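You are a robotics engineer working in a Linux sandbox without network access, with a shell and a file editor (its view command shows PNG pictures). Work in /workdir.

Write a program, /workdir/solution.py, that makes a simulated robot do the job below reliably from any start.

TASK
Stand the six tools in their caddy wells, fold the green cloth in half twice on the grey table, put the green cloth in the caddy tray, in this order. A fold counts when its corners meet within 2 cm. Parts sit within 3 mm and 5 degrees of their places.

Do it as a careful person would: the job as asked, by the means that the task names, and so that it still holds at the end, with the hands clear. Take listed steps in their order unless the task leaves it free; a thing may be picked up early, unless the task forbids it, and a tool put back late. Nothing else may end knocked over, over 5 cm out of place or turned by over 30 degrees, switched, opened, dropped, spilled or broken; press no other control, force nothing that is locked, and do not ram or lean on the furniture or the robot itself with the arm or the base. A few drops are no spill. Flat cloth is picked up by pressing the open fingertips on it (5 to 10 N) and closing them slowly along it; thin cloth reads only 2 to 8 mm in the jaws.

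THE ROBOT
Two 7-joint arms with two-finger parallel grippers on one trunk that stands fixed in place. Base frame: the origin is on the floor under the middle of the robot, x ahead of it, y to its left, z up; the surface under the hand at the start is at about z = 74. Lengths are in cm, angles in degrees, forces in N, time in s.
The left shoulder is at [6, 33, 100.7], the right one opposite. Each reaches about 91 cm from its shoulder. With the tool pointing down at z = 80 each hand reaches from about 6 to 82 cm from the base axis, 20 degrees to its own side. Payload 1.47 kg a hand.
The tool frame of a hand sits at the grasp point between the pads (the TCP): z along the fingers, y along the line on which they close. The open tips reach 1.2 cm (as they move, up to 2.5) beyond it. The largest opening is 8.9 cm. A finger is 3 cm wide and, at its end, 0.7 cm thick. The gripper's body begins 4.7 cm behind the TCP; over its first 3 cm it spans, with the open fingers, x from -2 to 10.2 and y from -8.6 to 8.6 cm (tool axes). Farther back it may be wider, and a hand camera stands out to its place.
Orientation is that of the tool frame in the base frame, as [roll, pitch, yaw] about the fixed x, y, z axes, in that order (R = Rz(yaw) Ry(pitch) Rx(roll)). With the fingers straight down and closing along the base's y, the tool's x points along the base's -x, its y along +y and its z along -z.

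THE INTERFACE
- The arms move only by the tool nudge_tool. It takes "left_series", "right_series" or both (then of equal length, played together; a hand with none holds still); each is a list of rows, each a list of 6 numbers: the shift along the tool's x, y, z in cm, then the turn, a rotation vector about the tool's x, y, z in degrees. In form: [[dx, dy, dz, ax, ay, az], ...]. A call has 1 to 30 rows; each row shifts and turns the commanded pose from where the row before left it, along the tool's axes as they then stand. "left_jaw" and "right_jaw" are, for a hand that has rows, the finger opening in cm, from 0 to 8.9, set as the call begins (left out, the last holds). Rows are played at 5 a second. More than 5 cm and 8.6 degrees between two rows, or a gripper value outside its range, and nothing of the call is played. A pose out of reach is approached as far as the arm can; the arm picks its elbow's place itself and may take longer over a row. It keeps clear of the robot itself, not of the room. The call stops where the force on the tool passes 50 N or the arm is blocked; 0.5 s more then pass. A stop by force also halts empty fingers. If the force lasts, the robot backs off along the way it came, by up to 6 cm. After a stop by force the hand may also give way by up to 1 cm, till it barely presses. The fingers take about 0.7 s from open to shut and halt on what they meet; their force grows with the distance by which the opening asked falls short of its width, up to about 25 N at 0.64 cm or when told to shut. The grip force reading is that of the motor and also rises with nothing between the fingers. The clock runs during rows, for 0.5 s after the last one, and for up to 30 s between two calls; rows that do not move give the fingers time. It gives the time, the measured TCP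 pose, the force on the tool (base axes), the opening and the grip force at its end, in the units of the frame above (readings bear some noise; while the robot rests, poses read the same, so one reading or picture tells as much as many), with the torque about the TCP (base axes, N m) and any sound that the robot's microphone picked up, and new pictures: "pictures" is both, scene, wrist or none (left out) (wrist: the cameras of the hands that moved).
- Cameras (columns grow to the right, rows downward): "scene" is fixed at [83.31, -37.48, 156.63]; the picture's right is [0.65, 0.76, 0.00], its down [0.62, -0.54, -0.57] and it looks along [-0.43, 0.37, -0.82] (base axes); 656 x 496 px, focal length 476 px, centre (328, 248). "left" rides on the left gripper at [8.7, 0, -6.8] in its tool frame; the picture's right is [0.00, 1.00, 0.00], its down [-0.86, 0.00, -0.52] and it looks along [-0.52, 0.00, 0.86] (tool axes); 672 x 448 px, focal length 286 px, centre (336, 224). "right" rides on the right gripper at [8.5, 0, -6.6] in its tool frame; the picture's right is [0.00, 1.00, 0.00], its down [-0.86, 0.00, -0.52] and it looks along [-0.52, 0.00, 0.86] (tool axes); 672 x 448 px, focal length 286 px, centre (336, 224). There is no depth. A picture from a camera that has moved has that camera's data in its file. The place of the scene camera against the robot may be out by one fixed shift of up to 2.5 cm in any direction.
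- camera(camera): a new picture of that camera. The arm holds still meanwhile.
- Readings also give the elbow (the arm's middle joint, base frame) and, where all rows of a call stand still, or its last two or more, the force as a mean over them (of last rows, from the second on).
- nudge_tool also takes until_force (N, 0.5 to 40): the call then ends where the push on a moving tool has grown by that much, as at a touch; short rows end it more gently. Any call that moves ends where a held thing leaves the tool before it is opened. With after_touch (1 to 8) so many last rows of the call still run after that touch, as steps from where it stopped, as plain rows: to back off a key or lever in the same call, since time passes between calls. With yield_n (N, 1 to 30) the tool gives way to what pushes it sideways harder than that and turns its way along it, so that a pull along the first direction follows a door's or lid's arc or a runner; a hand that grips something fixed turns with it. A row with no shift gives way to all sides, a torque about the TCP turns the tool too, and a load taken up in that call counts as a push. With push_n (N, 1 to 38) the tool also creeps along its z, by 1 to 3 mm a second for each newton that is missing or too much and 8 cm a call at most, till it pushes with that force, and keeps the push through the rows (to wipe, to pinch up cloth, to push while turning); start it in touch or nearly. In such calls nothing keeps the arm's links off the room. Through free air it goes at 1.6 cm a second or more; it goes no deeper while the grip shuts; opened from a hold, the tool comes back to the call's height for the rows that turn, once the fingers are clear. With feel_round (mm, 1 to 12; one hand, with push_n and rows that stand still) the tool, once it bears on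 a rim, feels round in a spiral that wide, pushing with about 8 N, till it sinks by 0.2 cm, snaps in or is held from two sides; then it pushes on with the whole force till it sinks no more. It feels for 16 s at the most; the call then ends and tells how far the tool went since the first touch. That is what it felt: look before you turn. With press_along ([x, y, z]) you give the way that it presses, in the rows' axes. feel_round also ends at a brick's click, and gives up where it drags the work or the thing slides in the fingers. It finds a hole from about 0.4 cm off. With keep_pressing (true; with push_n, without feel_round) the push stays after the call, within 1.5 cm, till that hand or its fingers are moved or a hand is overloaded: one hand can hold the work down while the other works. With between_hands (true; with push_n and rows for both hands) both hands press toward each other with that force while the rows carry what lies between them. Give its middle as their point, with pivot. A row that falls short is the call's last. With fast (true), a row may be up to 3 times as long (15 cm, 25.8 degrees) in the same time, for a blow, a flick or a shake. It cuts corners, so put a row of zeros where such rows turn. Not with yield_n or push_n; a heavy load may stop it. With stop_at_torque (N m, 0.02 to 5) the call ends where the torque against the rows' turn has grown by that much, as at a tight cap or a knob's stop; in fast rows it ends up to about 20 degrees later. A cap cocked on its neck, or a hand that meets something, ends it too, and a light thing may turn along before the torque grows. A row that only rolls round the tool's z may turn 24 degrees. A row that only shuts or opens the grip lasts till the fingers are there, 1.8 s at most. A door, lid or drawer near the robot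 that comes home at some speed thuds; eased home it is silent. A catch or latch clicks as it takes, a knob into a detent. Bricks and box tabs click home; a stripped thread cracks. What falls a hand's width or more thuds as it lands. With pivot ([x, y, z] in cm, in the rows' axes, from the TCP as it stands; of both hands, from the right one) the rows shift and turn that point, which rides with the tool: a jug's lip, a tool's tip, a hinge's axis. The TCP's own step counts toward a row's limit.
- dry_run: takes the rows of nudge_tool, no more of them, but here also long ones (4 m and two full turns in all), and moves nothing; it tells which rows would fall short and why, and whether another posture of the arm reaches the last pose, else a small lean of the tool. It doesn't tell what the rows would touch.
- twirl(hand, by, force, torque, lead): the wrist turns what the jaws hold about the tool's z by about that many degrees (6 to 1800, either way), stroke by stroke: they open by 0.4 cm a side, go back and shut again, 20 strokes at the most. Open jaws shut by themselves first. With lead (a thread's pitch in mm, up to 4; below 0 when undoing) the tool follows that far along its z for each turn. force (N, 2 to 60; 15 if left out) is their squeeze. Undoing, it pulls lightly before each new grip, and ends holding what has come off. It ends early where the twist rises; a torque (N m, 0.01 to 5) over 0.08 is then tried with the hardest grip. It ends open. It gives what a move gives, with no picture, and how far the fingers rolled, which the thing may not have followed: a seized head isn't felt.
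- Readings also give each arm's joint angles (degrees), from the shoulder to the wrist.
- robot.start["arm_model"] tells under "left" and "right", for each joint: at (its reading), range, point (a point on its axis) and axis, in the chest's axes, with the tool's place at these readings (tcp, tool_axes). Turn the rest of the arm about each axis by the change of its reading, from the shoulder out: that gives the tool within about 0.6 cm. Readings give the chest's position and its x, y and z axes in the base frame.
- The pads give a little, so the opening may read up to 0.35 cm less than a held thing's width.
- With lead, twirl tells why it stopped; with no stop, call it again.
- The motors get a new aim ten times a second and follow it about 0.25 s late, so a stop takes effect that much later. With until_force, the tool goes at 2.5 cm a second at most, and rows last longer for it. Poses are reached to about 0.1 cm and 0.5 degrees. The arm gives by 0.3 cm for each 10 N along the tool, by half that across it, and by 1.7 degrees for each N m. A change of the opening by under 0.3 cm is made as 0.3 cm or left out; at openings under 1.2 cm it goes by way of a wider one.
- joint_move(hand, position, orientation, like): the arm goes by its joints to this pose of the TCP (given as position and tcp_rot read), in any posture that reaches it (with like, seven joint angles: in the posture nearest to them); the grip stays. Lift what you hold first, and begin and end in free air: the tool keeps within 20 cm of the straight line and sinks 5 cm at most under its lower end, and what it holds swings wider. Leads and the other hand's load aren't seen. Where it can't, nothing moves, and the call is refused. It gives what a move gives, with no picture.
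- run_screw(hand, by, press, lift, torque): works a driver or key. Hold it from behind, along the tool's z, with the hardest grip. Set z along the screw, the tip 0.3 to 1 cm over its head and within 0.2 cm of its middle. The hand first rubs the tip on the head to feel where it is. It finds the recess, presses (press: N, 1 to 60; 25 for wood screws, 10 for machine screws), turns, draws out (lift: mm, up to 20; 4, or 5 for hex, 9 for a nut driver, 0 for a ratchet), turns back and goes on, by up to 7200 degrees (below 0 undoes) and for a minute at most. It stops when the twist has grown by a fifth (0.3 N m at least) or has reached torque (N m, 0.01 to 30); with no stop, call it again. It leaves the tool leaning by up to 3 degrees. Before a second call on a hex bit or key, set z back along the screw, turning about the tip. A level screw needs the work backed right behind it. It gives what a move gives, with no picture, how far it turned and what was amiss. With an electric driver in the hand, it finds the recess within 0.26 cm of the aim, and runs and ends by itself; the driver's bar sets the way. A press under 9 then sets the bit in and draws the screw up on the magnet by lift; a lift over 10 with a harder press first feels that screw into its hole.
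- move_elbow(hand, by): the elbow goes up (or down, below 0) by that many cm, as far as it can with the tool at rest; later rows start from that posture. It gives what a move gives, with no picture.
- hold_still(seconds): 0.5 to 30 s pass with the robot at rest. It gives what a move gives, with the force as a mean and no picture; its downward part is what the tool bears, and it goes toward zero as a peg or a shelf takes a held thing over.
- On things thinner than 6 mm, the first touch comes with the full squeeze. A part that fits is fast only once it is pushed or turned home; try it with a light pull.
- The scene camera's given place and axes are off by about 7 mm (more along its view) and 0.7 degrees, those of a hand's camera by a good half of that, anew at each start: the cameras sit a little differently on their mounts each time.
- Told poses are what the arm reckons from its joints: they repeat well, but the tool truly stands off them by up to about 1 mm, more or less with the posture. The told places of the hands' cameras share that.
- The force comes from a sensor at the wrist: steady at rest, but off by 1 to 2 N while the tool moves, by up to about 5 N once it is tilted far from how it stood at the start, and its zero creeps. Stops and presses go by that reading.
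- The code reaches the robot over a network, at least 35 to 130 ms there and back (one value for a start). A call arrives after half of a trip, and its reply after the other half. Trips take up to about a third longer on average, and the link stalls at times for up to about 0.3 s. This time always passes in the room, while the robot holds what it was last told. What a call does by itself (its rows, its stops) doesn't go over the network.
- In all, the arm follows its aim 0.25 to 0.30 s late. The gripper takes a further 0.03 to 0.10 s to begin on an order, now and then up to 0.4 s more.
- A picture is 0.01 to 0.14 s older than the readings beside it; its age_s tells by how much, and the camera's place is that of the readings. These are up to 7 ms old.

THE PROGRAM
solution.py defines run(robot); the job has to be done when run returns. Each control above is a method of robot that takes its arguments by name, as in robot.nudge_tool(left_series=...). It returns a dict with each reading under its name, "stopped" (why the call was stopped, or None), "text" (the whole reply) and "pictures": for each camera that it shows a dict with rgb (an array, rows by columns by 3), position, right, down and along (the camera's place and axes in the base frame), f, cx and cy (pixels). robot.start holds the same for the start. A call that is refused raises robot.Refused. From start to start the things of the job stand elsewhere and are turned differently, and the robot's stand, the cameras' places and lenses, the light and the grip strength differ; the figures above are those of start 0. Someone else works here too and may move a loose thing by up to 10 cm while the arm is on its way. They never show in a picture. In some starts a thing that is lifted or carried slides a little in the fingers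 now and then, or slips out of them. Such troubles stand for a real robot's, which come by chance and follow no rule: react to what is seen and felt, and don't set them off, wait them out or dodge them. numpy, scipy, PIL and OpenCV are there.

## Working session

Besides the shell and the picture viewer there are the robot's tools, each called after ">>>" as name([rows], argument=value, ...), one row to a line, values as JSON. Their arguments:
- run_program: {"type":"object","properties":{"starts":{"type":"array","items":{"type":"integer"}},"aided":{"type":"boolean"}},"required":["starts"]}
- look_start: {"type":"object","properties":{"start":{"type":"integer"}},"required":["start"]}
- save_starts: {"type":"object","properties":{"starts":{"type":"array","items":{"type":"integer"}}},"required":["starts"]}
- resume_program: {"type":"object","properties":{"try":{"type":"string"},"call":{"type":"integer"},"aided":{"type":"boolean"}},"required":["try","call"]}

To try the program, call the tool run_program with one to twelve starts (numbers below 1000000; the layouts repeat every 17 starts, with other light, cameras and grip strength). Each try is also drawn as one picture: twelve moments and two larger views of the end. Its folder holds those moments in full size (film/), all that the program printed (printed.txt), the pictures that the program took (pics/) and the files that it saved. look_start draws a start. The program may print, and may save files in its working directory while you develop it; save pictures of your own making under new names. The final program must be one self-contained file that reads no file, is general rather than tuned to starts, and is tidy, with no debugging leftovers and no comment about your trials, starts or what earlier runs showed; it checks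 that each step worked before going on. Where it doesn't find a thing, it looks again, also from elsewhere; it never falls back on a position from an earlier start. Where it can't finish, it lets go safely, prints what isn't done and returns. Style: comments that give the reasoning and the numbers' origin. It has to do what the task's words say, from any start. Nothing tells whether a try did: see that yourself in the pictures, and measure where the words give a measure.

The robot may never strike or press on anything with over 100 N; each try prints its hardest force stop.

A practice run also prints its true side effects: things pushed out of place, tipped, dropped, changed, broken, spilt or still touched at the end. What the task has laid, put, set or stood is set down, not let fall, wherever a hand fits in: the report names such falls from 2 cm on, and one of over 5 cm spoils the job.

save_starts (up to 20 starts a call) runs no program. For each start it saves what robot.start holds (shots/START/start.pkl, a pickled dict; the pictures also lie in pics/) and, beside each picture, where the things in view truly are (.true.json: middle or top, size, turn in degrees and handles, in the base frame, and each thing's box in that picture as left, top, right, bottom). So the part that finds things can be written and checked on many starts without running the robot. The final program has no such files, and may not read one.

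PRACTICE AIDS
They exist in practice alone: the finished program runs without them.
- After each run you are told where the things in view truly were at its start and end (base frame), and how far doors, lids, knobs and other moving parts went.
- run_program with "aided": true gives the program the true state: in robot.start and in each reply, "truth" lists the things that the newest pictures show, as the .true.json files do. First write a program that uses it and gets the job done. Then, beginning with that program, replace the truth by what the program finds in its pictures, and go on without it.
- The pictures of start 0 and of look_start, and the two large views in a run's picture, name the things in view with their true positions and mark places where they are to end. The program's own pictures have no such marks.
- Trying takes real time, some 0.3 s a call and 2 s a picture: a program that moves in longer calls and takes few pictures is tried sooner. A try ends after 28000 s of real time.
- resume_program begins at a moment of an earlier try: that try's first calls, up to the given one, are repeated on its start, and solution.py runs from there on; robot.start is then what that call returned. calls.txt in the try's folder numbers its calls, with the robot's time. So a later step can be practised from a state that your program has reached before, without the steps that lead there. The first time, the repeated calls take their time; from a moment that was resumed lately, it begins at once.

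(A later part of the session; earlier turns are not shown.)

```bash
cd /workdir && wc -l src/*.py dev/*.py dev/*.sh && cat src/motion.py src/work.py
```

```text
   157 src/caddy.py
   559 src/cloth_do.py
   152 src/cloth_see.py
   224 src/motion.py
   225 src/tool_do.py
   179 src/tool_see.py
   111 src/view.py
   104 src/work.py
    44 dev/_main.py
    33 dev/_v.py
    89 dev/base0.py
    11 dev/build.py
    19 dev/corners.py
    29 dev/e1.py
    46 dev/e2.py
    50 dev/e3.py
    45 dev/e4.py
    32 dev/e5.py
    21 dev/ear.py
     4 dev/ed.py
    17 dev/flat.py
    16 dev/lib.py
    79 dev/logger.py
    15 dev/m_all.py
    67 dev/m_catch.py
    17 dev/m_cloth.py
    44 dev/m_exp.py
     7 dev/m_tools.py
    20 dev/mk.py
    49 dev/mock.py
     9 dev/overview.py
    25 dev/p1.py
    14 dev/p2.py
    47 dev/p3.py
   124 dev/p4.py
    58 dev/p5.py
    30 dev/p6.py
    35 dev/plan.py
    13 dev/sheet.py
    29 dev/show.py
    15 dev/t_cad.py
    22 dev/t_cad2.py
    24 dev/t_col.py
    78 dev/t_geo.py
    25 dev/t_geo2.py
    27 dev/t_hue.py
    19 dev/t_mid.py
    47 dev/t_out.py
    15 dev/t_plan.py
    25 dev/t_shape.py
    25 dev/t_survey.py
    25 dev/t_tool.py
    36 dev/t_tool2.py
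    10 dev/t_tool3.py
    12 dev/t_tool4.py
    10 dev/t_tool5.py
    29 dev/t_tool6.py
    38 dev/t_well.py
    33 dev/top.py
     1 dev/sum.sh
     1 dev/sum2.sh
     2 dev/v.sh
  3368 total
import itertools

import cv2
import numpy as np
from scipy import ndimage
from scipy.optimize import least_squares, minimize
from scipy.spatial.transform import Rotation

# ---------------------------------------------------------------------------
# Moving the hands
#
# A pose is [x, y, z, yaw, lean_x, lean_y]: the place of the shut fingertips,
# the hand's turn about the vertical (0: camera toward the robot, fingers
# closing along y) and the degrees by which the fingers point toward +x and +y.
# ---------------------------------------------------------------------------

HANDS = ("left", "right")
SHOULDER = {"left": np.array([6.0, 33.0, 100.7]), "right": np.array([6.0, -33.0, 100.7])}
SIDE = {"left": 1, "right": -1}
OTHER = {"left": "right", "right": "left"}
TIP = 2.5    # the shut fingertips lie this far beyond the TCP
OPEN = 8.9   # the largest opening


class Setback(Exception):
    """An attempt failed; it's worth a new look and another one."""


class GiveUp(Exception):
    """A step can't be finished; the text says why."""


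def unit(v):
    v = np.asarray(v, float)
    return v / (np.linalg.norm(v) + 1e-12)


def heading(v):
    return np.degrees(np.arctan2(v[1], v[0]))


def towards(degrees):
    return np.array([np.cos(np.radians(degrees)), np.sin(np.radians(degrees))])


def across(v):
    """v turned a quarter to the left."""
    return np.array([-v[1], v[0]])


def wrap(degrees, period=360.0):
    return (degrees + period / 2) % period - period / 2


def dist(a, b):
    return float(np.linalg.norm(np.asarray(a) - np.asarray(b)))


def pose(xy, z, yaw, lean=(0.0, 0.0)):
    return np.array([xy[0], xy[1], z, yaw, lean[0], lean[1]], float)


def at_height(p, z):
    return pose(p, z, p[3], p[4:])


def axes(p):
    """The tool's axes (columns) at a pose."""
    lean = Rotation.from_rotvec([p[5], -p[4], 0.0], degrees=True)
    return (lean * Rotation.from_euler("z", p[3], degrees=True)).as_matrix() @ np.diag([-1.0, 1.0, -1.0])


def reach_left_over(hand, p):
    """How much farther (cm) the arm could stretch at this pose.

    From the arm model: the wrist joint lies 24.7 cm behind the TCP and 7.6 cm
    off the tool's axis, and comes at most 64.9 cm from the shoulder.
    """
    z = axes(p)[:, 2]
    to_shoulder = SHOULDER[hand] - (p[:3] - (TIP + 24.7) * z)
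    along = to_shoulder @ z
    return 64.9 - np.hypot(along, np.linalg.norm(to_shoulder - along * z) - 7.6)


def free_yaw(hand, xy, yaw):
    """The yaw, give or take full turns, as the last joint can do it, and its room (degrees).

    That joint is at its stop where the camera points back along the arm.
    """
    arm = heading(np.asarray(xy[:2]) - SHOULDER[hand][:2])
    turn = (SIDE[hand] * (yaw - arm)) % 360
    return arm + SIDE[hand] * turn, 180 - abs(turn - 180)


def in_reach(hand, p, spare=2.5):
    """The pose, leant away from the shoulder no more than the arm needs to get there."""
    outward = unit(p[:2] - SHOULDER[hand][:2])
    for lean in range(0, 42, 2):
        q = pose(p, p[2], p[3], p[4:] + lean * outward)
        if reach_left_over(hand, q) >= spare:
            break
    return q


def finger_tips(opening):
    """How far the fingertips lie beyond the TCP: the fingers swing back as they open."""
    return np.interp(opening, (2, 4, 6, OPEN), (TIP, 2.4, 2.1, 1.2))


def hand_boxes(opening):
    """Boxes round one half of the hand, in tool axes from the shut fingertips: (least, most).

    Finger, its root, its knuckle, the body with the camera, and the wrist.
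    """
    half, tip = opening / 2, finger_tips(opening) - TIP
    return np.array([[(-1.5, half, -7), (1.5, half + 1.3, tip)],
                     [(-1.7, half, -7), (1.7, half + 2.5, tip - 3.6)],
                     [(-2.0, half, -7), (2.0, half + 4.1, tip - 5.2)],
                     [(-2.0, 0, -30), (10.2, 5.0, -7)],
                     [(-5.0, 0, -30), (5.0, 5.0, -10)]])


def hand_clearance(p, opening, balls):
    """The least distance from the hand to the balls (x, y, z, radius)."""
    local = (balls[:, :3] - p[:3]) @ axes(p)
    local[:, 1] = np.abs(local[:, 1])
    boxes = hand_boxes(opening)[:, :, None]
    outside = np.maximum(np.maximum(boxes[:, 0] - local, local - boxes[:, 1]), 0)
    return np.min(np.linalg.norm(outside, axis=2) - balls[:, 3], initial=9.0)


def aimed(target, z, yaw, tilt=0.0, off=14.0):
    """The pose, with the fingertips at z, whose camera sees the target `off` degrees from the tool's axis."""
    p = pose((0, 0), z, yaw, -tilt * towards(yaw))
    camera = axes(p) @ (8.6, 0, -6.7 - TIP)
    ray = axes(p) @ (-np.sin(np.radians(off)), 0, np.cos(np.radians(off)))
    p[:2] = np.asarray(target[:2]) - camera[:2] - ray[:2] * (target[2] - z - camera[2]) / ray[2]
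    return p


class Arms:
    """Both arms, moved by poses in the base frame."""

    def __init__(self, robot):
        self.robot = robot
        self.reading = robot.start

    def call(self, control, **arguments):
        self.reading = getattr(self.robot, control)(**arguments)
        return self.reading

    def tool_axes(self, hand):
        return Rotation.from_euler("xyz", self.reading[hand + "_tcp_rot"], degrees=True).as_matrix()

    def tcp(self, hand):
        return np.array(self.reading[hand + "_position"], float)

    def gap(self, hand):
        return self.reading[hand + "_finger_gap"]

    def force(self, hand):
        return np.array(self.reading[hand + "_force"], float)

    def pose(self, hand):
        R = self.tool_axes(hand)
        lean = unit(R[:2, 2]) * np.degrees(np.arccos(np.clip(-R[2, 2], -1, 1)))
        upright = Rotation.from_rotvec([-lean[1], lean[0], 0.0], degrees=True).as_matrix() @ R
        # The last joint reads 180 less than the hand's turn against the arm, which tells the full turns.
        tip = self.tcp(hand) + TIP * R[:, 2]
        arm = heading(tip[:2] - SHOULDER[hand][:2])
        rough = arm + SIDE[hand] * (self.reading[hand + "_joint angles"][6] + 180)
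        return pose(tip, tip[2], rough + wrap(heading(-upright[:2, 0]) - rough), lean)

    def move(self, step=4.0, turn=8.0, jaw=None, rest=0, look=False, **options):
        """Take the hands (left=, right=: a pose or a list of poses) along their ways together.

        A row is at most `step` cm and `turn` degrees long; `rest` rows stand
        still at the end. Returns whether the move ran to its end.
        """
        ways = {h: np.vstack([self.pose(h), options.pop(h)]) for h in HANDS if h in options}
        legs = np.max([self._leg_rows(way, step, turn) for way in ways.values()], axis=0)
        marks = np.r_[0.0, np.cumsum(np.maximum(legs, 1e-3))]
        count = int(np.ceil(marks[-1]))
        times = np.linspace(0, marks[-1], count + 1)
        if step > 1.5 and "until_force" not in options:
            # A short first and last row keep held things from swinging and the arm from lagging.
            count += 1
            times = np.r_[0.0, (np.arange(1, count) - 0.5) / (count - 1), 1.0] * marks[-1]
        rows = {}
        for hand, way in ways.items():
            poses = np.column_stack([np.interp(times, marks, column) for column in way.T])
            rows[hand] = [self._row(a, b) for a, b in zip(poses, poses[1:])] + [[0.0] * 6] * rest
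        for first in range(0, count + rest, 30):
            arguments = dict(options)
            for hand in rows:
                arguments[hand + "_series"] = rows[hand][first:first + 30]
                opening = jaw.get(hand) if isinstance(jaw, dict) else jaw
                if opening is not None and first == 0:
                    arguments[hand + "_jaw"] = float(opening)
            if look and first + 30 >= count + rest:
                arguments["pictures"] = "wrist"
            if self.call("nudge_tool", **arguments)["stopped"]:
                return False
        return True

    def stay(self, hands, rows=1, jaw=None, **options):
        """Rows that stand still: for the fingers, for pressing or for a mean of the force."""
        for hand in hands:
            options[hand + "_series"] = [[0.0] * 6] * rows
            if jaw is not None:
                options[hand + "_jaw"] = float(jaw)
        return not self.call("nudge_tool", **options)["stopped"]

    @staticmethod
    def _leg_rows(way, step, turn):
        change = np.diff(way, axis=0)
        angle = np.abs(change[:, 3]) + np.linalg.norm(change[:, 4:], axis=1)
        return np.maximum(np.linalg.norm(change[:, :3], axis=1) / step, angle / turn)

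    @staticmethod
    def _row(a, b):
        Ra, Rb = axes(a), axes(b)
        shift = Ra.T @ ((b[:3] - TIP * Rb[:, 2]) - (a[:3] - TIP * Ra[:, 2]))
        return [float(v) for v in np.r_[shift, Rotation.from_matrix(Ra.T @ Rb).as_rotvec(degrees=True)]]


# ---------------------------------------------------------------------------
# The workplace: what is known of the things, and how to look at them
# ---------------------------------------------------------------------------

CLEAR = 88.0  # fingertips at this height pass over the tallest tool (85.2) and any heap of cloth
PARKED = {"left": pose((30, 45), 104, 120), "right": pose((33, -47), 104, -150)}


class Workplace:
    def __init__(self, robot):
        self.arms = Arms(robot)
        self.mount = {hand: np.zeros(6) for hand in HANDS}
        self.table = Table()
        self.caddy = None
        self.tools = the_tools()

    def go(self, **move):
        """A move that is meant to touch nothing."""
        if not self.arms.move(**move):
            raise Setback(self.arms.reading["stopped"])
        for hand in HANDS:
            if hand in move and dist(self.arms.pose(hand)[:3], np.atleast_2d(move[hand])[-1, :3]) > 2.5:
                raise Setback(f"the {hand} arm doesn't get there")

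    def way_to(self, hand, p):
        """The way to a pose: up, over and down."""
        here = self.arms.pose(hand)
        if dist(here[:2], p[:2]) < 1.5 and abs(here[3] - p[3]) < 10:
            return [p]
        up = at_height(here, max(here[2], CLEAR))
        if SIDE[hand] * here[1] < -15:
            up[0] = max(up[0], 33)  # straight up it would meet the other arm's shoulder
        return [up, at_height(p, max(p[2], CLEAR)), p]

    def park(self, hand):
        if dist(self.arms.pose(hand)[:3], PARKED[hand][:3]) > 3:
            self.go(**{hand: self.way_to(hand, PARKED[hand])})

    def view(self, hand):
        """The picture that the hand's camera took at the end of the last move."""
        view = View(self.arms.reading["pictures"][hand], self.mount[hand])
        view.hide_fingers(self.arms.pose(hand)[:3], self.arms.tool_axes(hand), self.arms.gap(hand))
        return view

    def look(self, hand, p, jaw=OPEN):
        self.go(**{hand: self.way_to(hand, in_reach(hand, p))}, jaw=jaw, rest=1, look=True)
        return self.view(hand)

    def find_caddy(self):
        """Look for the caddy, first where the left hand works best, then round that."""
        self.park("right")
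        for target in ((46, 7), (46, -12), (46, 26), (62, 7), (34, 7), (46, 7)):
            view = self.look("left", aimed((*target, RIM), 109, 180, tilt=14))
            score, caddy = spot_caddy(view)
            log('spot', score, caddy and caddy.place)  # DEV
            if score > 0.42:
                self.caddy = caddy
                self.table.add(view, caddy)
                return
        raise GiveUp("I can't find the caddy")

    def calibrate(self, hand):
        """Find how the camera sits on the hand, from the caddy's edges as seen from all round.

        Its told place is off by more than the 1 mm of play that a tool has in its well.
        """
        for _ in range(4):
            self.park(OTHER[hand])
            wells = on_level(self.caddy.to_base((0, 7)), RIM)
            arm = heading(wells[:2] - SHOULDER[hand][:2])
            views, edges, caddies = [], [], []
            for turn, z, tilt, aside in ((70, 92, 0, 0), (180, 101, 20, 7), (180, 92, 0, -7), (290, 92, 0, 0)):
                yaw = arm + SIDE[hand] * turn
                view = self.look(hand, aimed(wells + on_level(aside * towards(yaw + 90), 0), z, yaw, tilt))
                score, caddy = spot_caddy(view, self.caddy)
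                if score < 0.3:
                    break
                self.table.add(view, caddy)
                caddy, found, _ = trace_caddy(view, caddy, np.zeros(6), 2.0)
                views.append(view), edges.append(found), caddies.append(caddy)
            else:
                caddy, mount, share = fit_caddy(views, edges, caddies[-1], np.zeros(6), 2.0)
                log('calibrated', hand, caddy.place, mount, share, self.table.near, self.table.left)  # DEV
                # Under half of the edges fit if the caddy was moved between the views.
                if share > 0.45:
                    self.caddy, self.mount[hand] = caddy, mount
                    return
            self.find_caddy()
        raise GiveUp("I can't see the caddy's edges well enough")

    def follow_caddy(self, hand, views):
        """Where the views show the caddy, if it's still near its known place."""
        mount, caddy = self.mount[hand], self.caddy
        for _ in range(2):
            traced = [trace_caddy(view, caddy, mount, 0.01) for view in views]
            caddy, _, share = fit_caddy(views, [edges for _, edges, _ in traced], traced[0][0], mount, 0.01)
            score = np.mean([edge_score(view, caddy) for view in views])
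            log('follow', caddy.place, share, score)  # DEV
            if share > 0.4 and score > 0.35:
                return caddy
            caddy = spot_caddy(views[0])[1] or self.caddy
        return None
```

```bash
cd /workdir && cat src/cloth_do.py
```

```text
# ---------------------------------------------------------------------------
# Handling the cloth
# ---------------------------------------------------------------------------

AHEAD = np.array([1.0, 0.0])
RIGHT = np.array([0.0, -1.0])
LAY_YAWS = {"left": (0, 180), "right": (-330, -160)}  # the cameras keep off the caddy
STAND_BY = pose((34, 14), 102, 90)


class ClothHands:
    """Pinching, carrying and letting go, in the free part of the table to the right of the caddy."""

    def __init__(self, place):
        self.place, self.arms = place, place.arms
        self.held = {}  # for each hand that holds the cloth, the opening from which it pinched
        self.measure_room()
        self.where = np.array([45.0, self.line - 18])  # where to look for the cloth
        self.laid_at = None                            # the x of the side that was held last

    def measure_room(self):
        """The cloth is laid ahead of x = start and to the right of y = line.

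        The left hand has to pass the caddy 3 cm inside that line, leaning over it where its arm is too short.
        """
        place = self.place
        corners = place.caddy.corners()
        rim = np.vstack([np.linspace(a, b, 20) for a, b in zip(corners, np.roll(corners, 1, axis=0))])
        self.balls = np.vstack([np.c_[on_level(rim, RIM - 0.5), np.full(len(rim), 0.5)]]
                               + [tool.balls() for tool in place.tools if tool.foot is not None])
        self.start = max(place.table.near + 4, 25)
        self.line = min(corners[:, 1].min() - 2.8, -11)
        while min(hand_clearance(in_reach("left", pose((x, self.line - 3), TABLE + 1, yaw)), 3, self.balls)
                  for x in self.start + np.arange(0, 36, 2) for yaw in (0, 90, 180)) < 1.2:
            self.line -= 0.5
        log('work area', self.start, self.line)  # DEV

    def look(self, folds=0):
        """The cloth's outline from straight above, by the right hand's camera; whole, if that can be had."""
        place, z = self.place, (112.0, 104.0, 98.0)[folds]
        elsewhere = [(45, self.line - 22), place.caddy.middle, (62, self.line - 22), (42, self.line - 45)]
        for attempt in range(6):
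            outside = place.caddy.outside(self.where)
            if outside < 6 or self.where[1] > -12:
                place.park("left")
            elif self.arms.pose("left")[1] < STAND_BY[1] - 3:
                place.go(left=place.way_to("left", STAND_BY))
            view = place.look("right", aimed(on_level(self.where, TABLE), z, -180, tilt=18, off=17))
            outline = Outline(view, (TABLE if outside > 0 else FLOOR) + 0.12 * 2 ** folds)
            if outline.area > 40:
                self.where = outline.middle
                if outline.whole or attempt >= 2:
                    return outline
                z = min(z + 6, 118)
            elif elsewhere:
                self.where, z = np.array(elsewhere.pop(0)), 114
        raise GiveUp("I can't find the cloth")

    def was_held(self, point):
        return self.laid_at is not None and abs(point[0] - self.laid_at) < 6

    def pinch_pose(self, hand, point, closing, opening, partner=None, level=TABLE, shift=(0, 0)):
        """The best pose for a pinch at the point that closes along the heading: its merit, and the pose.

        Out of easy reach the hand leans, but only about the closing line, so that both fingers
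        bear on the cloth; they do so with their inner corners then. `partner` is the other
        hand's point, and `shift` how far this one is to slide.
        """
        side = towards(closing + 90)
        side *= np.sign(side @ (point - SHOULDER[hand][:2]))
        options = []
        for turn in (90, -90):
            yaw, room = free_yaw(hand, point, closing + turn)
            for lean in range(0, 30, 2):
                p = pose(point + 1.3 * min(lean / 6, 1) * side, level, yaw, lean * side)
                if reach_left_over(hand, p) > 1:
                    break
            way = np.linspace(p, p + pose(shift, 0, 0), 1 + int(np.linalg.norm(shift)))
            clearance = min(hand_clearance(q, opening, self.balls) for q in way)
            merit = -0.08 * lean - 0.15 * max(35 - room, 0) - 10 * max(0.8 - clearance, 0)
            merit -= 5 * max(1 - reach_left_over(hand, p), 0) + 5 * max(1 - self.place.table.inside(point), 0)
            merit -= 2 * max(18.5 - dist(point - 8.6 * towards(yaw), SHOULDER[OTHER[hand]][:2]), 0)  # the camera's room
            if partner is not None:
                # Neither the camera nor the forearm may come near the other hand.
                merit -= 0.4 * max(19 - dist(point - 8 * towards(yaw), partner), 0)
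                arm = np.linspace(SHOULDER[hand][:2], point, 20)
                merit -= 0.7 * max(15 - np.linalg.norm(arm - partner, axis=1).min(), 0)
                yaw += wrap(-90 - heading(SIDE[hand] * (partner - point)))
            # To come side by side with the other, the hand shouldn't have to twist the cloth.
            options.append((merit - 0.01 * abs(yaw - np.clip(yaw, *LAY_YAWS[hand])), p))
        return max(options, key=lambda option: option[0])

    def touch_down(self, poses, before, opening):
        """Set the open fingers on the cloth at the poses (by hand), if it still lies as the outline `before` shows."""
        place = self.place
        between, ways = np.mean([p[:2] for p in poses.values()], axis=0), {}
        for hand, p in poses.items():
            # Two hands do their turning 7 cm farther out, where their cameras can't meet.
            out = pose(p[:2] + 7 * unit(p[:2] - between), CLEAR, p[3], p[4:])
            way = place.way_to(hand, out)
            ways[hand] = [in_reach(hand, q, 1) for q in (way[0], way[-1], at_height(p, CLEAR), at_height(p, TABLE + 11))]
        place.go(**ways, jaw=opening, rest=1, look=True)
        for hand, p in poses.items():
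            log('  same', hand, before.agreement(Outline(place.view(hand), before.z), p[:2]))  # DEV
            if before.agreement(Outline(place.view(hand), before.z), p[:2]) < 0.75:
                raise Setback("the cloth isn't where it was")
        DEV_pinch(self, poses)  # DEV
        self.sink(poses, opening)

    def sink(self, poses, opening):
        arms = self.arms
        over = {hand: at_height(p, p[2] + 2.5) for hand, p in poses.items()}
        arms.move(**over, jaw=opening, step=1.5, until_force=4)
        if any(dist(arms.pose(hand)[:2], p[:2]) > 0.6 or arms.pose(hand)[2] > p[2] + 3.5 for hand, p in over.items()):
            raise Setback("a hand doesn't get to the cloth")
        arms.move(**{hand: at_height(p, p[2] - 0.5) for hand, p in poses.items()}, step=0.45, until_force=3)

    def slide(self, shifts, push):
        """Move the hands over the table while they press on it."""
        self.arms.move(**{hand: self.arms.pose(hand) + pose(shift, 0, 0) for hand, shift in shifts.items()},
                       step=0.6, push_n=push)

    def pinch(self, poses, before, tries, slack=None, slowly=False):
        """Pinch the cloth up, with each (opening, push) of the tries in turn till the fingers hold it.

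        Empty fingers shut to under 0.15 cm; cloth keeps them 0.2 or more apart.
        With `slack`, each hand first slides that far.
        """
        arms = self.arms
        self.touch_down(poses, before, tries[0][0])
        for attempt, (opening, push) in enumerate(tries):
            if attempt:
                self.sink(poses, opening)
            arms.stay(poses, 2, push_n=push)
            if slack:
                self.slide({hand: slack[hand] for hand in poses}, push)
            for jaw in (*np.arange(opening - 0.5, 1.4, -0.5 if slowly else -OPEN)[not slowly:], 0):
                arms.stay(poses, 1, jaw=jaw, push_n=push)
            log('  GRIP', opening, push, *[arms.gap(hand) for hand in poses])  # DEV
            missed = {hand: p for hand, p in poses.items() if arms.gap(hand) < 0.18}
            self.held.update({hand: opening for hand in poses if hand not in missed})
            if missed:
                # Opened on the cloth, the fingers spread out again what they've gathered.
                arms.stay(missed, 1, jaw=opening, push_n=push)
            arms.move(**{hand: at_height(arms.pose(hand), p[2] + 1.5) for hand, p in poses.items()}, step=1)
            poses = missed
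            if not missed:
                return
        if self.held:
            self.press_open(6)
        self.rise(missed)
        raise Setback("the fingers missed the cloth")

    def carry(self, **move):
        """A move with the cloth in the fingers."""
        self.place.go(**move)
        self.check_grip()

    def check_grip(self):
        if any(self.arms.gap(hand) < 0.09 for hand in self.held):
            raise Setback("the cloth slipped out")

    def rise(self, hands):
        self.arms.move(**{hand: in_reach(hand, self.arms.pose(hand) + pose((0, 0), 4, 0), 1) for hand in hands}, step=1.5)

    def release(self, way=np.zeros(2), opening=3.0):
        """Open, draw the fingers off the cloth along `way`, and rise."""
        hands, self.held = list(self.held), {}
        if hands:
            self.arms.stay(hands, jaw=opening)
            self.arms.move(**{hand: in_reach(hand, self.arms.pose(hand) + pose(way, 0.2, 0), 1) for hand in hands}, step=1.5)
            self.rise(hands)

    def press_open(self, push, strokes=None):
        """Let go by undoing the pinch: the fingers open while they bear on the cloth, and may stroke it flat."""
        arms, held = self.arms, self.held
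        arms.move(**{hand: at_height(arms.pose(hand), TABLE - 0.5) for hand in held}, step=0.45, until_force=1.5)
        arms.stay(held, 1, push_n=push)
        arms.stay(held, 1, jaw=max(held.values()), push_n=push)
        self.held = {}
        if strokes:
            self.slide(strokes, 2)
        self.rise(held)

    def put_down(self):
        """After a setback: set down what is still held, so that it doesn't fall, and let go."""
        arms, ways = self.arms, {}
        for hand in self.held:
            p = arms.pose(hand)
            if p[2] > TABLE + 4 and arms.gap(hand) > 0.09:
                xy = np.array([self.start + 6, self.line - 5 - 15 * (hand == "right" and len(ways))])
                high = TABLE + 44 if self.place.caddy.outside(p[:2]) < 4 else p[2]
                # It sinks with a drag toward the robot, so that it isn't crumpled.
                ways[hand] = [in_reach(hand, pose(*way, p[3]))
                              for way in ((p, high), (xy + 20 * AHEAD + 3 * RIGHT, high), (xy, TABLE + 2))]
                self.where, self.laid_at = xy + 10 * AHEAD, None
        if len(ways) == 1:
            empty = OTHER[next(iter(ways))]
            arms.move(**{empty: self.place.way_to(empty, PARKED[empty])})
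        if ways:
            arms.move(**ways, step=3)
        self.release()

    def lift_side_by_side(self, x, y, z, spare):
        """Bring the left hand up to x, y, z and the right one beside it, `spare` closer; returns their yaws."""
        left, right = self.arms.pose("left"), self.arms.pose("right")
        apart, turn = dist(left[:2], right[:2]), wrap(-90 - heading(right[:2] - left[:2]))
        yaws = {hand: np.clip(p[3] + turn, *LAY_YAWS[hand]) for hand, p in zip(HANDS, (left, right))}
        ways = {"left": [], "right": []}
        for share, rise in ((0, 0.3), (0.25, 0.7), (0.5, 1), (0.75, 1), (1, 1)):
            xy = left[:2] + share * ((x, y) - left[:2])
            # The robot keeps its hands 19.5 cm apart.
            reach = max(apart - spare, min(apart, 20)) * towards(-90 - (1 - share) * turn)
            for hand, p, point in zip(HANDS, (left, right), (xy, xy + reach)):
                there = pose(point, p[2] + rise * (z - p[2]), p[3] + share * (yaws[hand] - p[3]))
                ways[hand].append(in_reach(hand, there))
        self.carry(**ways, step=3, rest=1)
        return yaws

    def lay(self, ends, yaws, way, path, step):
        """Carry the cloth along a path of (distance from the hands' ends along `way`, height, lean)."""
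        ways = {hand: [in_reach(hand, pose(xy + on * way, z, yaws[hand], -lean * way)) for on, z, lean in path]
                for hand, xy in ends.items()}
        self.carry(**{hand: poses[0] for hand, poses in ways.items()}, step=3, rest=2)
        DEV_hang(self, path[0][1] < TABLE + 20)  # DEV
        self.carry(**{hand: poses[1:] for hand, poses in ways.items()}, step=step)

    def shift_into_reach(self, outline, point):
        """The least shift of the cloth, on the free table, that lets the left hand work upright at the point."""
        shifts = np.array(list(itertools.product(np.arange(-30, 31, 1.5), repeat=2)))
        edge, there = outline.points[::10] + shifts[:, None], point + shifts
        swept = np.min([self.place.caddy.outside(edge - share * shifts[:, None]).min(axis=1) for share in (0, 0.3, 0.6)], axis=0)
        trouble = np.maximum([np.linalg.norm(there - SHOULDER["left"][:2], axis=1) - 70,
                              5 - self.place.caddy.outside(there),
                              30 * (min(2, self.place.caddy.outside(outline.points).min()) - swept),
                              3 * (2 - self.place.table.inside(edge).min(axis=1)),
                              3 * (edge[..., 0].max(axis=1) - self.start - 42)], 0)
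        return shifts[np.argmin(np.linalg.norm(shifts, axis=1) + 4 * trouble.sum(axis=0))]

    def drag(self, outline, shift):
        """Slide the cloth over the table under two fingers, which press near the edge that leads."""
        way, options = unit(shift), []
        for on, aside in itertools.product(np.arange(-4, 24, 1.5), (0, -3, 3)):
            point = outline.centre + on * way + aside * across(way)
            if outline.covers(point + 2.8 * towards(np.arange(0, 360, 45)).T).all():
                options.append((on - abs(aside), point))
        for _, point in sorted(options, key=lambda option: -option[0]):
            merit, p = self.pinch_pose("right", point, heading(way) + 90, 3, shift=shift)
            if merit > -3:
                log('  DRAG', shift)  # DEV
                self.touch_down({"right": p}, outline, 3)
                self.arms.stay(["right"], 2, push_n=5)
                self.slide({"right": shift}, 5)
                self.rise(["right"])
                self.where, self.laid_at = outline.middle + shift, self.laid_at and self.laid_at + shift[0]
                return True
        return False


# ---------------------------------------------------------------------------
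# Spreading the cloth
#
# Cloth that hangs and is then laid down with a drag lies flat, and its own
# corners trail. So the heap is lifted by two tips and laid, then by the side
# that trailed, till it lies open.
# ---------------------------------------------------------------------------

# A finger that stands on a thick part keeps the other off the cloth, so each try is wider and harder.
ON_A_HEAP = ((3.5, 6), (4.5, 10), (6, 12))
< truncated lines 272-306 >
...ft)
            options.append((merit - 1.5 * ((abs(turn) - 20) / 70) ** 2, p))
        return max(options, key=lambda option: option[0])

    def side_pose(self, hand, tip, other, shift):
        """A pinch that closes along the edge, so that it doesn't turn the edge in, and spares the corner.

        The two are 23 cm apart; a sharp tip is made of two layers and gets the wider berth.
        """
        onward = SIDE[hand] * self.along
        inset = (self.apart - 23) * np.clip(0.5 + (other.angle - tip.angle) / 250, 0.35, 0.65)
        on_edge = self.edge[np.abs((self.edge - tip.point) @ onward - inset) < 1.5].mean(axis=0) + shift
        for depth in (0.8, 1.8):
            merit, p = self.hands.pinch_pose(hand, on_edge + depth * self.inward, heading(onward), 3.2, on_edge + 23 * onward)
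            if np.linalg.norm(p[4:]) < 3 or p[4:] @ self.inward > 0:
                break
        return merit, p


class Spreading:
    def __init__(self, hands):
        self.hands, self.arms = hands, hands.arms
        self.chance = np.random.default_rng(0)
        self.widest, self.luck, self.drags = 0.0, 0.0, 0

    def step(self, outline):
        """Lay the cloth out once more, or first bring it to where both hands can."""
        # Lays that open it no further may keep the same fold in it, so then the choice is varied.
        self.luck = 0.0 if outline.area > self.widest + 30 else min(self.luck + 0.25, 1.5)
        self.widest = max(self.widest, outline.area)
        hold, poses, shift = self.choose(outline)
        self.drags = self.drags + 1 if shift is not None else 0
        if shift is not None and self.hands.drag(outline, shift):
            return
        if shift is not None or hold is None:
            self.fetch(outline)
        else:
            self.lay_out(outline, hold, poses)

    def choose(self, outline):
        """The hold that promises most, its poses, and the shift that the cloth needs first, if any."""
        hands, options = self.hands, []
        on_caddy = hands.place.caddy.outside(outline.points).min() < -3
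        for a, b in itertools.permutations([] if on_caddy else outline.corners, 2):
            if dist(a.point, b.point) > 19 and abs(wrap(heading(b.point - a.point) + 100)) < 100:
                hold = Hold(hands, outline, a, b)
                worth = hold.worth + self.luck * self.chance.normal()
                least, ease, poses = hold.plan()
                if least > -4:
                    options.append((worth + ease, hold, poses, None))
                if ease < -2 and self.drags < 2:
                    shift = hands.shift_into_reach(outline, poses["left"][:2])
                    least, ease, poses = hold.plan(shift)
                    if least > -4 and np.linalg.norm(shift) > 2:
                        options.append((worth + ease - 1.5 - 0.05 * np.linalg.norm(shift), hold, poses, shift))
        for o in sorted(options, key=lambda o: -o[0])[:3]: log('  hold', '%.1f' % o[0], o[1].tips['left'].point, o[1].tips['right'].point, o[1].by_side, '%.1f' % o[1].worth, o[3])  # DEV
        return max(options, key=lambda option: option[0], default=(0, None, None, None))[1:]

    def lay_out(self, outline, hold, poses):
        """Hang the cloth taut between the hands and lay it away from the robot or toward it."""
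        hands, arms = self.hands, self.arms
        if hold.by_side:
            # The inner fingers would pull the edge taut between them and slip, so it's given slack.
            hands.pinch(poses, outline, ((3.2, 6), (4.2, 8)), slack={hand: 1.2 * SIDE[hand] * hold.along for hand in HANDS})
        else:
            hands.pinch(poses, outline, ON_A_HEAP)
        overhang = 5.2 if hold.by_side else 3.0
        # Held by a side it's laid the same way up, else that side would stay turned over.
        way = -1 if hold.by_side and hold.inward @ across(hold.along) > 0 else 1
        y = hands.line - overhang
        yaws = hands.lift_side_by_side(hands.start + (4 if way > 0 else 22), y, TABLE + 35, 0.5 if hold.by_side else 2)
        wide = arms.pose("right")
        wide[1] = y - 44
        arms.move(right=wide, step=0.35, until_force=1.5)
        hands.check_grip()
        apart = dist(arms.pose("left")[:3], arms.pose("right")[:3]) - 0.6
        # Held along a side it hangs 30 cm deep, held across (38 cm apart) 22 cm. Then it
        # will lie as a triangle, and the left hand has to get at its corner again.
        hang = np.interp(apart, (31, 38), (29.5, 23))
        way = -1 if apart > 28.5 else way
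        log('STRETCH', apart, arms.gap('left'), arms.gap('right'), way, 'side' if hold.by_side else 'tips')  # DEV
        x = hands.start + (hang + 4) * (way > 0)
        path = [(-hang - 4, hang + 2), (-hang - 1, hang - 1), (-hang / 2, hang / 2 - 0.5), (0, 3.3)]
        ends = {"left": np.array([x, y]), "right": np.array([x, y - apart])}
        hands.lay(ends, yaws, way * AHEAD, [(on, TABLE + z, 0) for on, z in path], step=2.5)
        # Each corner sticks down out of its pinch. It's set down with a move toward the other hand, so that it's laid outward.
        landing = ((1.5, {"left": 0.8, "right": 3.3}), (0, {"left": 0.6, "right": 0.6}))
        hands.carry(**{hand: [in_reach(hand, pose(ends[hand] + sway * RIGHT, TABLE + z[hand], yaws[hand])) for sway, z in landing]
                       for hand in HANDS}, step=1)
        hands.press_open(3, {hand: 1.5 * way * AHEAD - SIDE[hand] * (overhang - 2.7) * RIGHT for hand in HANDS})
        hands.where, hands.laid_at = np.array([x - way * hang / 2, y - apart / 2]), x

    def fetch(self, outline):
        """With the right hand alone, lift the cloth by a tip and draw it out toward the left hand."""
        hands, caddy, options = self.hands, self.hands.place.caddy, []
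        spots = [(tip.point + 3 * tip.inward, tip.inward, min(tip.doubt, 3)) for tip in outline.corners]
        spots += [(edge + 3 * unit(outline.centre - edge), outline.centre - edge, 6) for edge in outline.points[::20]]
        for point, inward, doubt in spots:
            level = caddy.level(point)
            if outline.covers(point) and all(caddy.level(point + 3 * way) == level for way in towards(np.arange(0, 360, 45)).T):
                for turn in (90, 50, 130):
                    merit, p = hands.pinch_pose("right", point, heading(inward) + turn, 4.2, level=level)
                    if merit > -4:
                        options.append((merit - doubt + 0.5 * self.chance.normal(), p))
        if not options:
            raise GiveUp("I can't get at the cloth")
        p = max(options, key=lambda option: option[0])[1]
        log('  FETCH')  # DEV
        hands.place.park("left")
        hands.pinch({"right": p}, outline, ON_A_HEAP)
        # By a corner it hangs 42 cm deep.
        hands.carry(right=in_reach("right", at_height(p, TABLE + 45)), step=3)
        end = np.array([hands.start + 7, hands.line - 4])
        hands.lay({"right": end}, {"right": np.clip(p[3], -300, -240)}, -RIGHT,
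                  [(-40, TABLE + 45, 0), (-40, TABLE + 39, 0), (-20, TABLE + 17, 0), (-2, TABLE + 2, 0), (0, TABLE + 1, 0)], step=3)
        hands.press_open(3)
        hands.where, hands.laid_at, self.widest = end + 18 * RIGHT, None, 0.0


# ---------------------------------------------------------------------------
# Folding the cloth and putting it in the tray
#
# Lifted by its middle line, the cloth's halves hang together; laid down with a
# drag, their corners trail together.
# ---------------------------------------------------------------------------

STEPS = 40


class ClothWork:
    def __init__(self, place):
        self.place, self.arms = place, place.arms
        self.hands = ClothHands(place)
        self.spreading = Spreading(self.hands)
        self.folds, self.fold_way = 0, RIGHT  # the folds made so far, and the way that the last one faces
        self.allowed = 0.9                    # the flaw (cm) with which the cloth counts as lying open

    def middle_line(self, outline):
        """The middles of the left and right sides, if the cloth lies open."""
        if outline.area < 0.92 * CLOTH ** 2:
            return None
        box = outline.box(RIGHT)
        log('  square', np.array([heading(box.way), box.length, box.width, box.misfit]), *DEV_square(self, box.middle, box.way))  # DEV
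        if max(abs(box.length - CLOTH), abs(box.width - CLOTH)) > 1.5 or box.misfit > 2.5:
            return None
        # A corner that is turned over is blunt, or it shortens a side, as a ripple does.
        corners, blunt = map(np.array, zip(*(box.corner(*ends) for ends in ((-1, -1), (-1, 1), (1, 1), (1, -1)))))
        sides = np.linalg.norm(corners - np.roll(corners, -1, axis=0), axis=1)
        log('   flaw', sides, blunt, self.allowed)  # DEV
        if max(CLOTH - sides.min(), 1.3 * blunt.max()) > self.allowed:
            self.allowed += 0.2
            return None
        ends = []
        for side, (near, far) in ((-1, corners[:2, 1]), (1, corners[:1:-1, 1])):
            # Ripples lie where it was held, so the middle is reckoned from the end that trailed.
            held = sum(end * self.hands.was_held(box.to_base((0, end * box.width / 2))) for end in (-1, 1))
            along = (near + far) / 2 + 0.3 + 0.45 * held * max(CLOTH - (far - near), 0)
            ends.append(box.to_base((box.edge(0, side, along, 2.5), along)))
        return ends

    def lay_fold(self, ends, yaws, way):
        """Lay the hanging halves along `way`, so that the hands end at `ends`, and let go.

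        They hang 14 cm. An 8 cm drag on their edges turns both backward, and the lean tips the fold over forward.
        """
        path = ((-26, 17.5, 0), (-25, 14.2, 0), (-17, 12.3, 0), (-13.5, 11, 0), (-2, 1.8, 20), (0, 0.8, 20))
        self.hands.lay(ends, yaws, way, [(on, TABLE + z, lean) for on, z, lean in path], step=2)
        self.hands.release(2.5 * way, opening=1.5)
        self.hands.where, self.hands.laid_at = np.mean(list(ends.values()), axis=0) - 7 * way, None
        self.folds, self.fold_way = self.folds + 1, way

    def fold_once(self, outline, ends):
        """Both hands lift the middle line by its ends."""
        hands, line = self.hands, unit(ends[1] - ends[0])
        merits, poses = zip(*(hands.pinch_pose(hand, end + 1.3 * SIDE[hand] * line, heading(line) + 90, 4.5, other)
                              for hand, end, other in zip(HANDS, ends, ends[::-1])))
        log('  fold merits', merits)  # DEV
        if min(merits) < -2.5:
            shift = hands.shift_into_reach(outline, ends[0])
            if np.linalg.norm(shift) < 1 or not hands.drag(outline, shift):
                self.spreading.step(outline)
            return
        self.allowed += 1  # a pinch that misses leaves a harmless ripple
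        hands.pinch(dict(zip(HANDS, poses)), outline, [FOLD1], slowly=True)
        self.allowed -= 1
        apart = dist(self.arms.pose("left")[:2], self.arms.pose("right")[:2]) - 0.2
        x, y = hands.start + 6, hands.line - 3
        yaws = hands.lift_side_by_side(x + 26, y, TABLE + 17.5, spare=0.2)
        self.lay_fold({"left": np.array([x, y]), "right": np.array([x, y - apart])}, yaws, -AHEAD)
        hands.laid_at = x

    def fold_again(self, outline, box):
        """The doubled cloth is stiff enough to hang square from one pinch in its middle."""
        way = across(box.way) * np.sign(across(box.way) @ RIGHT)
        p = self.hands.pinch_pose("right", box.middle + BIAS * way, heading(way), 6)[1]
        self.hands.pinch({"right": p}, outline, [(4.5, 10)], slowly=True)
        self.hands.carry(right=at_height(p, TABLE + 17.5), step=2)
        self.lay_fold({"right": box.middle + 15 * way}, {"right": p[3]}, way)

    def put_in_tray(self, outline, box):
        """Lift the folded cloth by its last fold, which holds all four layers, and lay it in the tray."""
        place, hands, caddy = self.place, self.hands, self.place.caddy
        tray = caddy.to_base(TRAY_MIDDLE)
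        # One finger stands 5 cm in from the fold and the other on the table beside it.
        point = box.to_base((box.edge(0, 1, 0, 3) - 2.3, 0))
        # It hangs 13 cm deep and is drawn in over a wall, which turns its lower edge back as the table would.
        path = ((-12.5, 17.5), (-12.5, 14.2), (-6, 12), (3, 3.8), (5.6, 2.8), (5, 1.3))
        options = []
        for drawn, turn in itertools.product(caddy.yaw + np.array([0, 90, 180]), (90, -90)):
            grip_yaw, grip_room = free_yaw("right", point, heading(box.way) + turn)
            yaw, room = free_yaw("right", tray, drawn + turn)
            poses = [in_reach("right", pose(tray + on * towards(drawn), FLOOR + z, yaw), 1.5) for on, z in path]
            clearance = min(hand_clearance(p, 6, hands.balls) for p in poses + [at_height(poses[-1], FLOOR)])
            merit = 3 * min(clearance, 0.6) + 0.1 * (min(room, 35) + min(grip_room, 35)) - 0.003 * abs(yaw - grip_yaw)
            options.append((merit - 0.2 * np.linalg.norm(poses[-1][4:]), pose(point, TABLE, grip_yaw), poses, towards(drawn)))
        log('  tray merits', np.array([o[0] for o in options]))  # DEV
        _, grip, poses, way = max(options, key=lambda option: option[0])
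        place.park("left")
        hands.pinch({"right": grip}, outline, ((6, 6), (6.5, 8)))
        high = CLEAR + 14
        hands.carry(right=[at_height(grip, TABLE + 3), pose(point - 8 * box.way, TABLE + 18, grip[3])], step=2)
        hands.carry(right=[at_height(self.arms.pose("right"), high), in_reach("right", at_height(poses[0], high)), poses[0]],
                    step=2.5, turn=5, rest=2, look=True)
        log('** hang', DEV_meet(self))  # DEV
        hands.carry(right=poses[1:], step=1.5)
        hands.press_open(6)
        hands.where, self.fold_way = tray, way

    def well_folded(self, box):
        """Corners that don't meet make the outline longer than half the cloth, or less square."""
        return box.length < 17 and abs(box.width - (31.7, 16)[self.folds - 1]) < 1 and box.misfit < 1.6

    def run(self):
        for _ in range(STEPS):
            try:
                outline = self.hands.look(self.folds)
                box = outline.box(self.fold_way)
                DEV_state(self, outline, box)  # DEV
                if self.folds and not self.well_folded(box):
                    self.folds = 0
                elif self.folds == 2 and self.place.caddy.outside(box.middle) < 0:
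                    return
                elif self.folds == 2:
                    self.put_in_tray(outline, box)
                elif self.folds == 1:
                    self.fold_again(outline, box)
                elif (ends := self.middle_line(outline)) is not None:
                    self.fold_once(outline, ends)
                else:
                    self.spreading.step(outline)
            except Setback as setback:
                log('SETBACK', setback)  # DEV
                self.hands.put_down()
        raise GiveUp("the cloth won't lie as it should")
```

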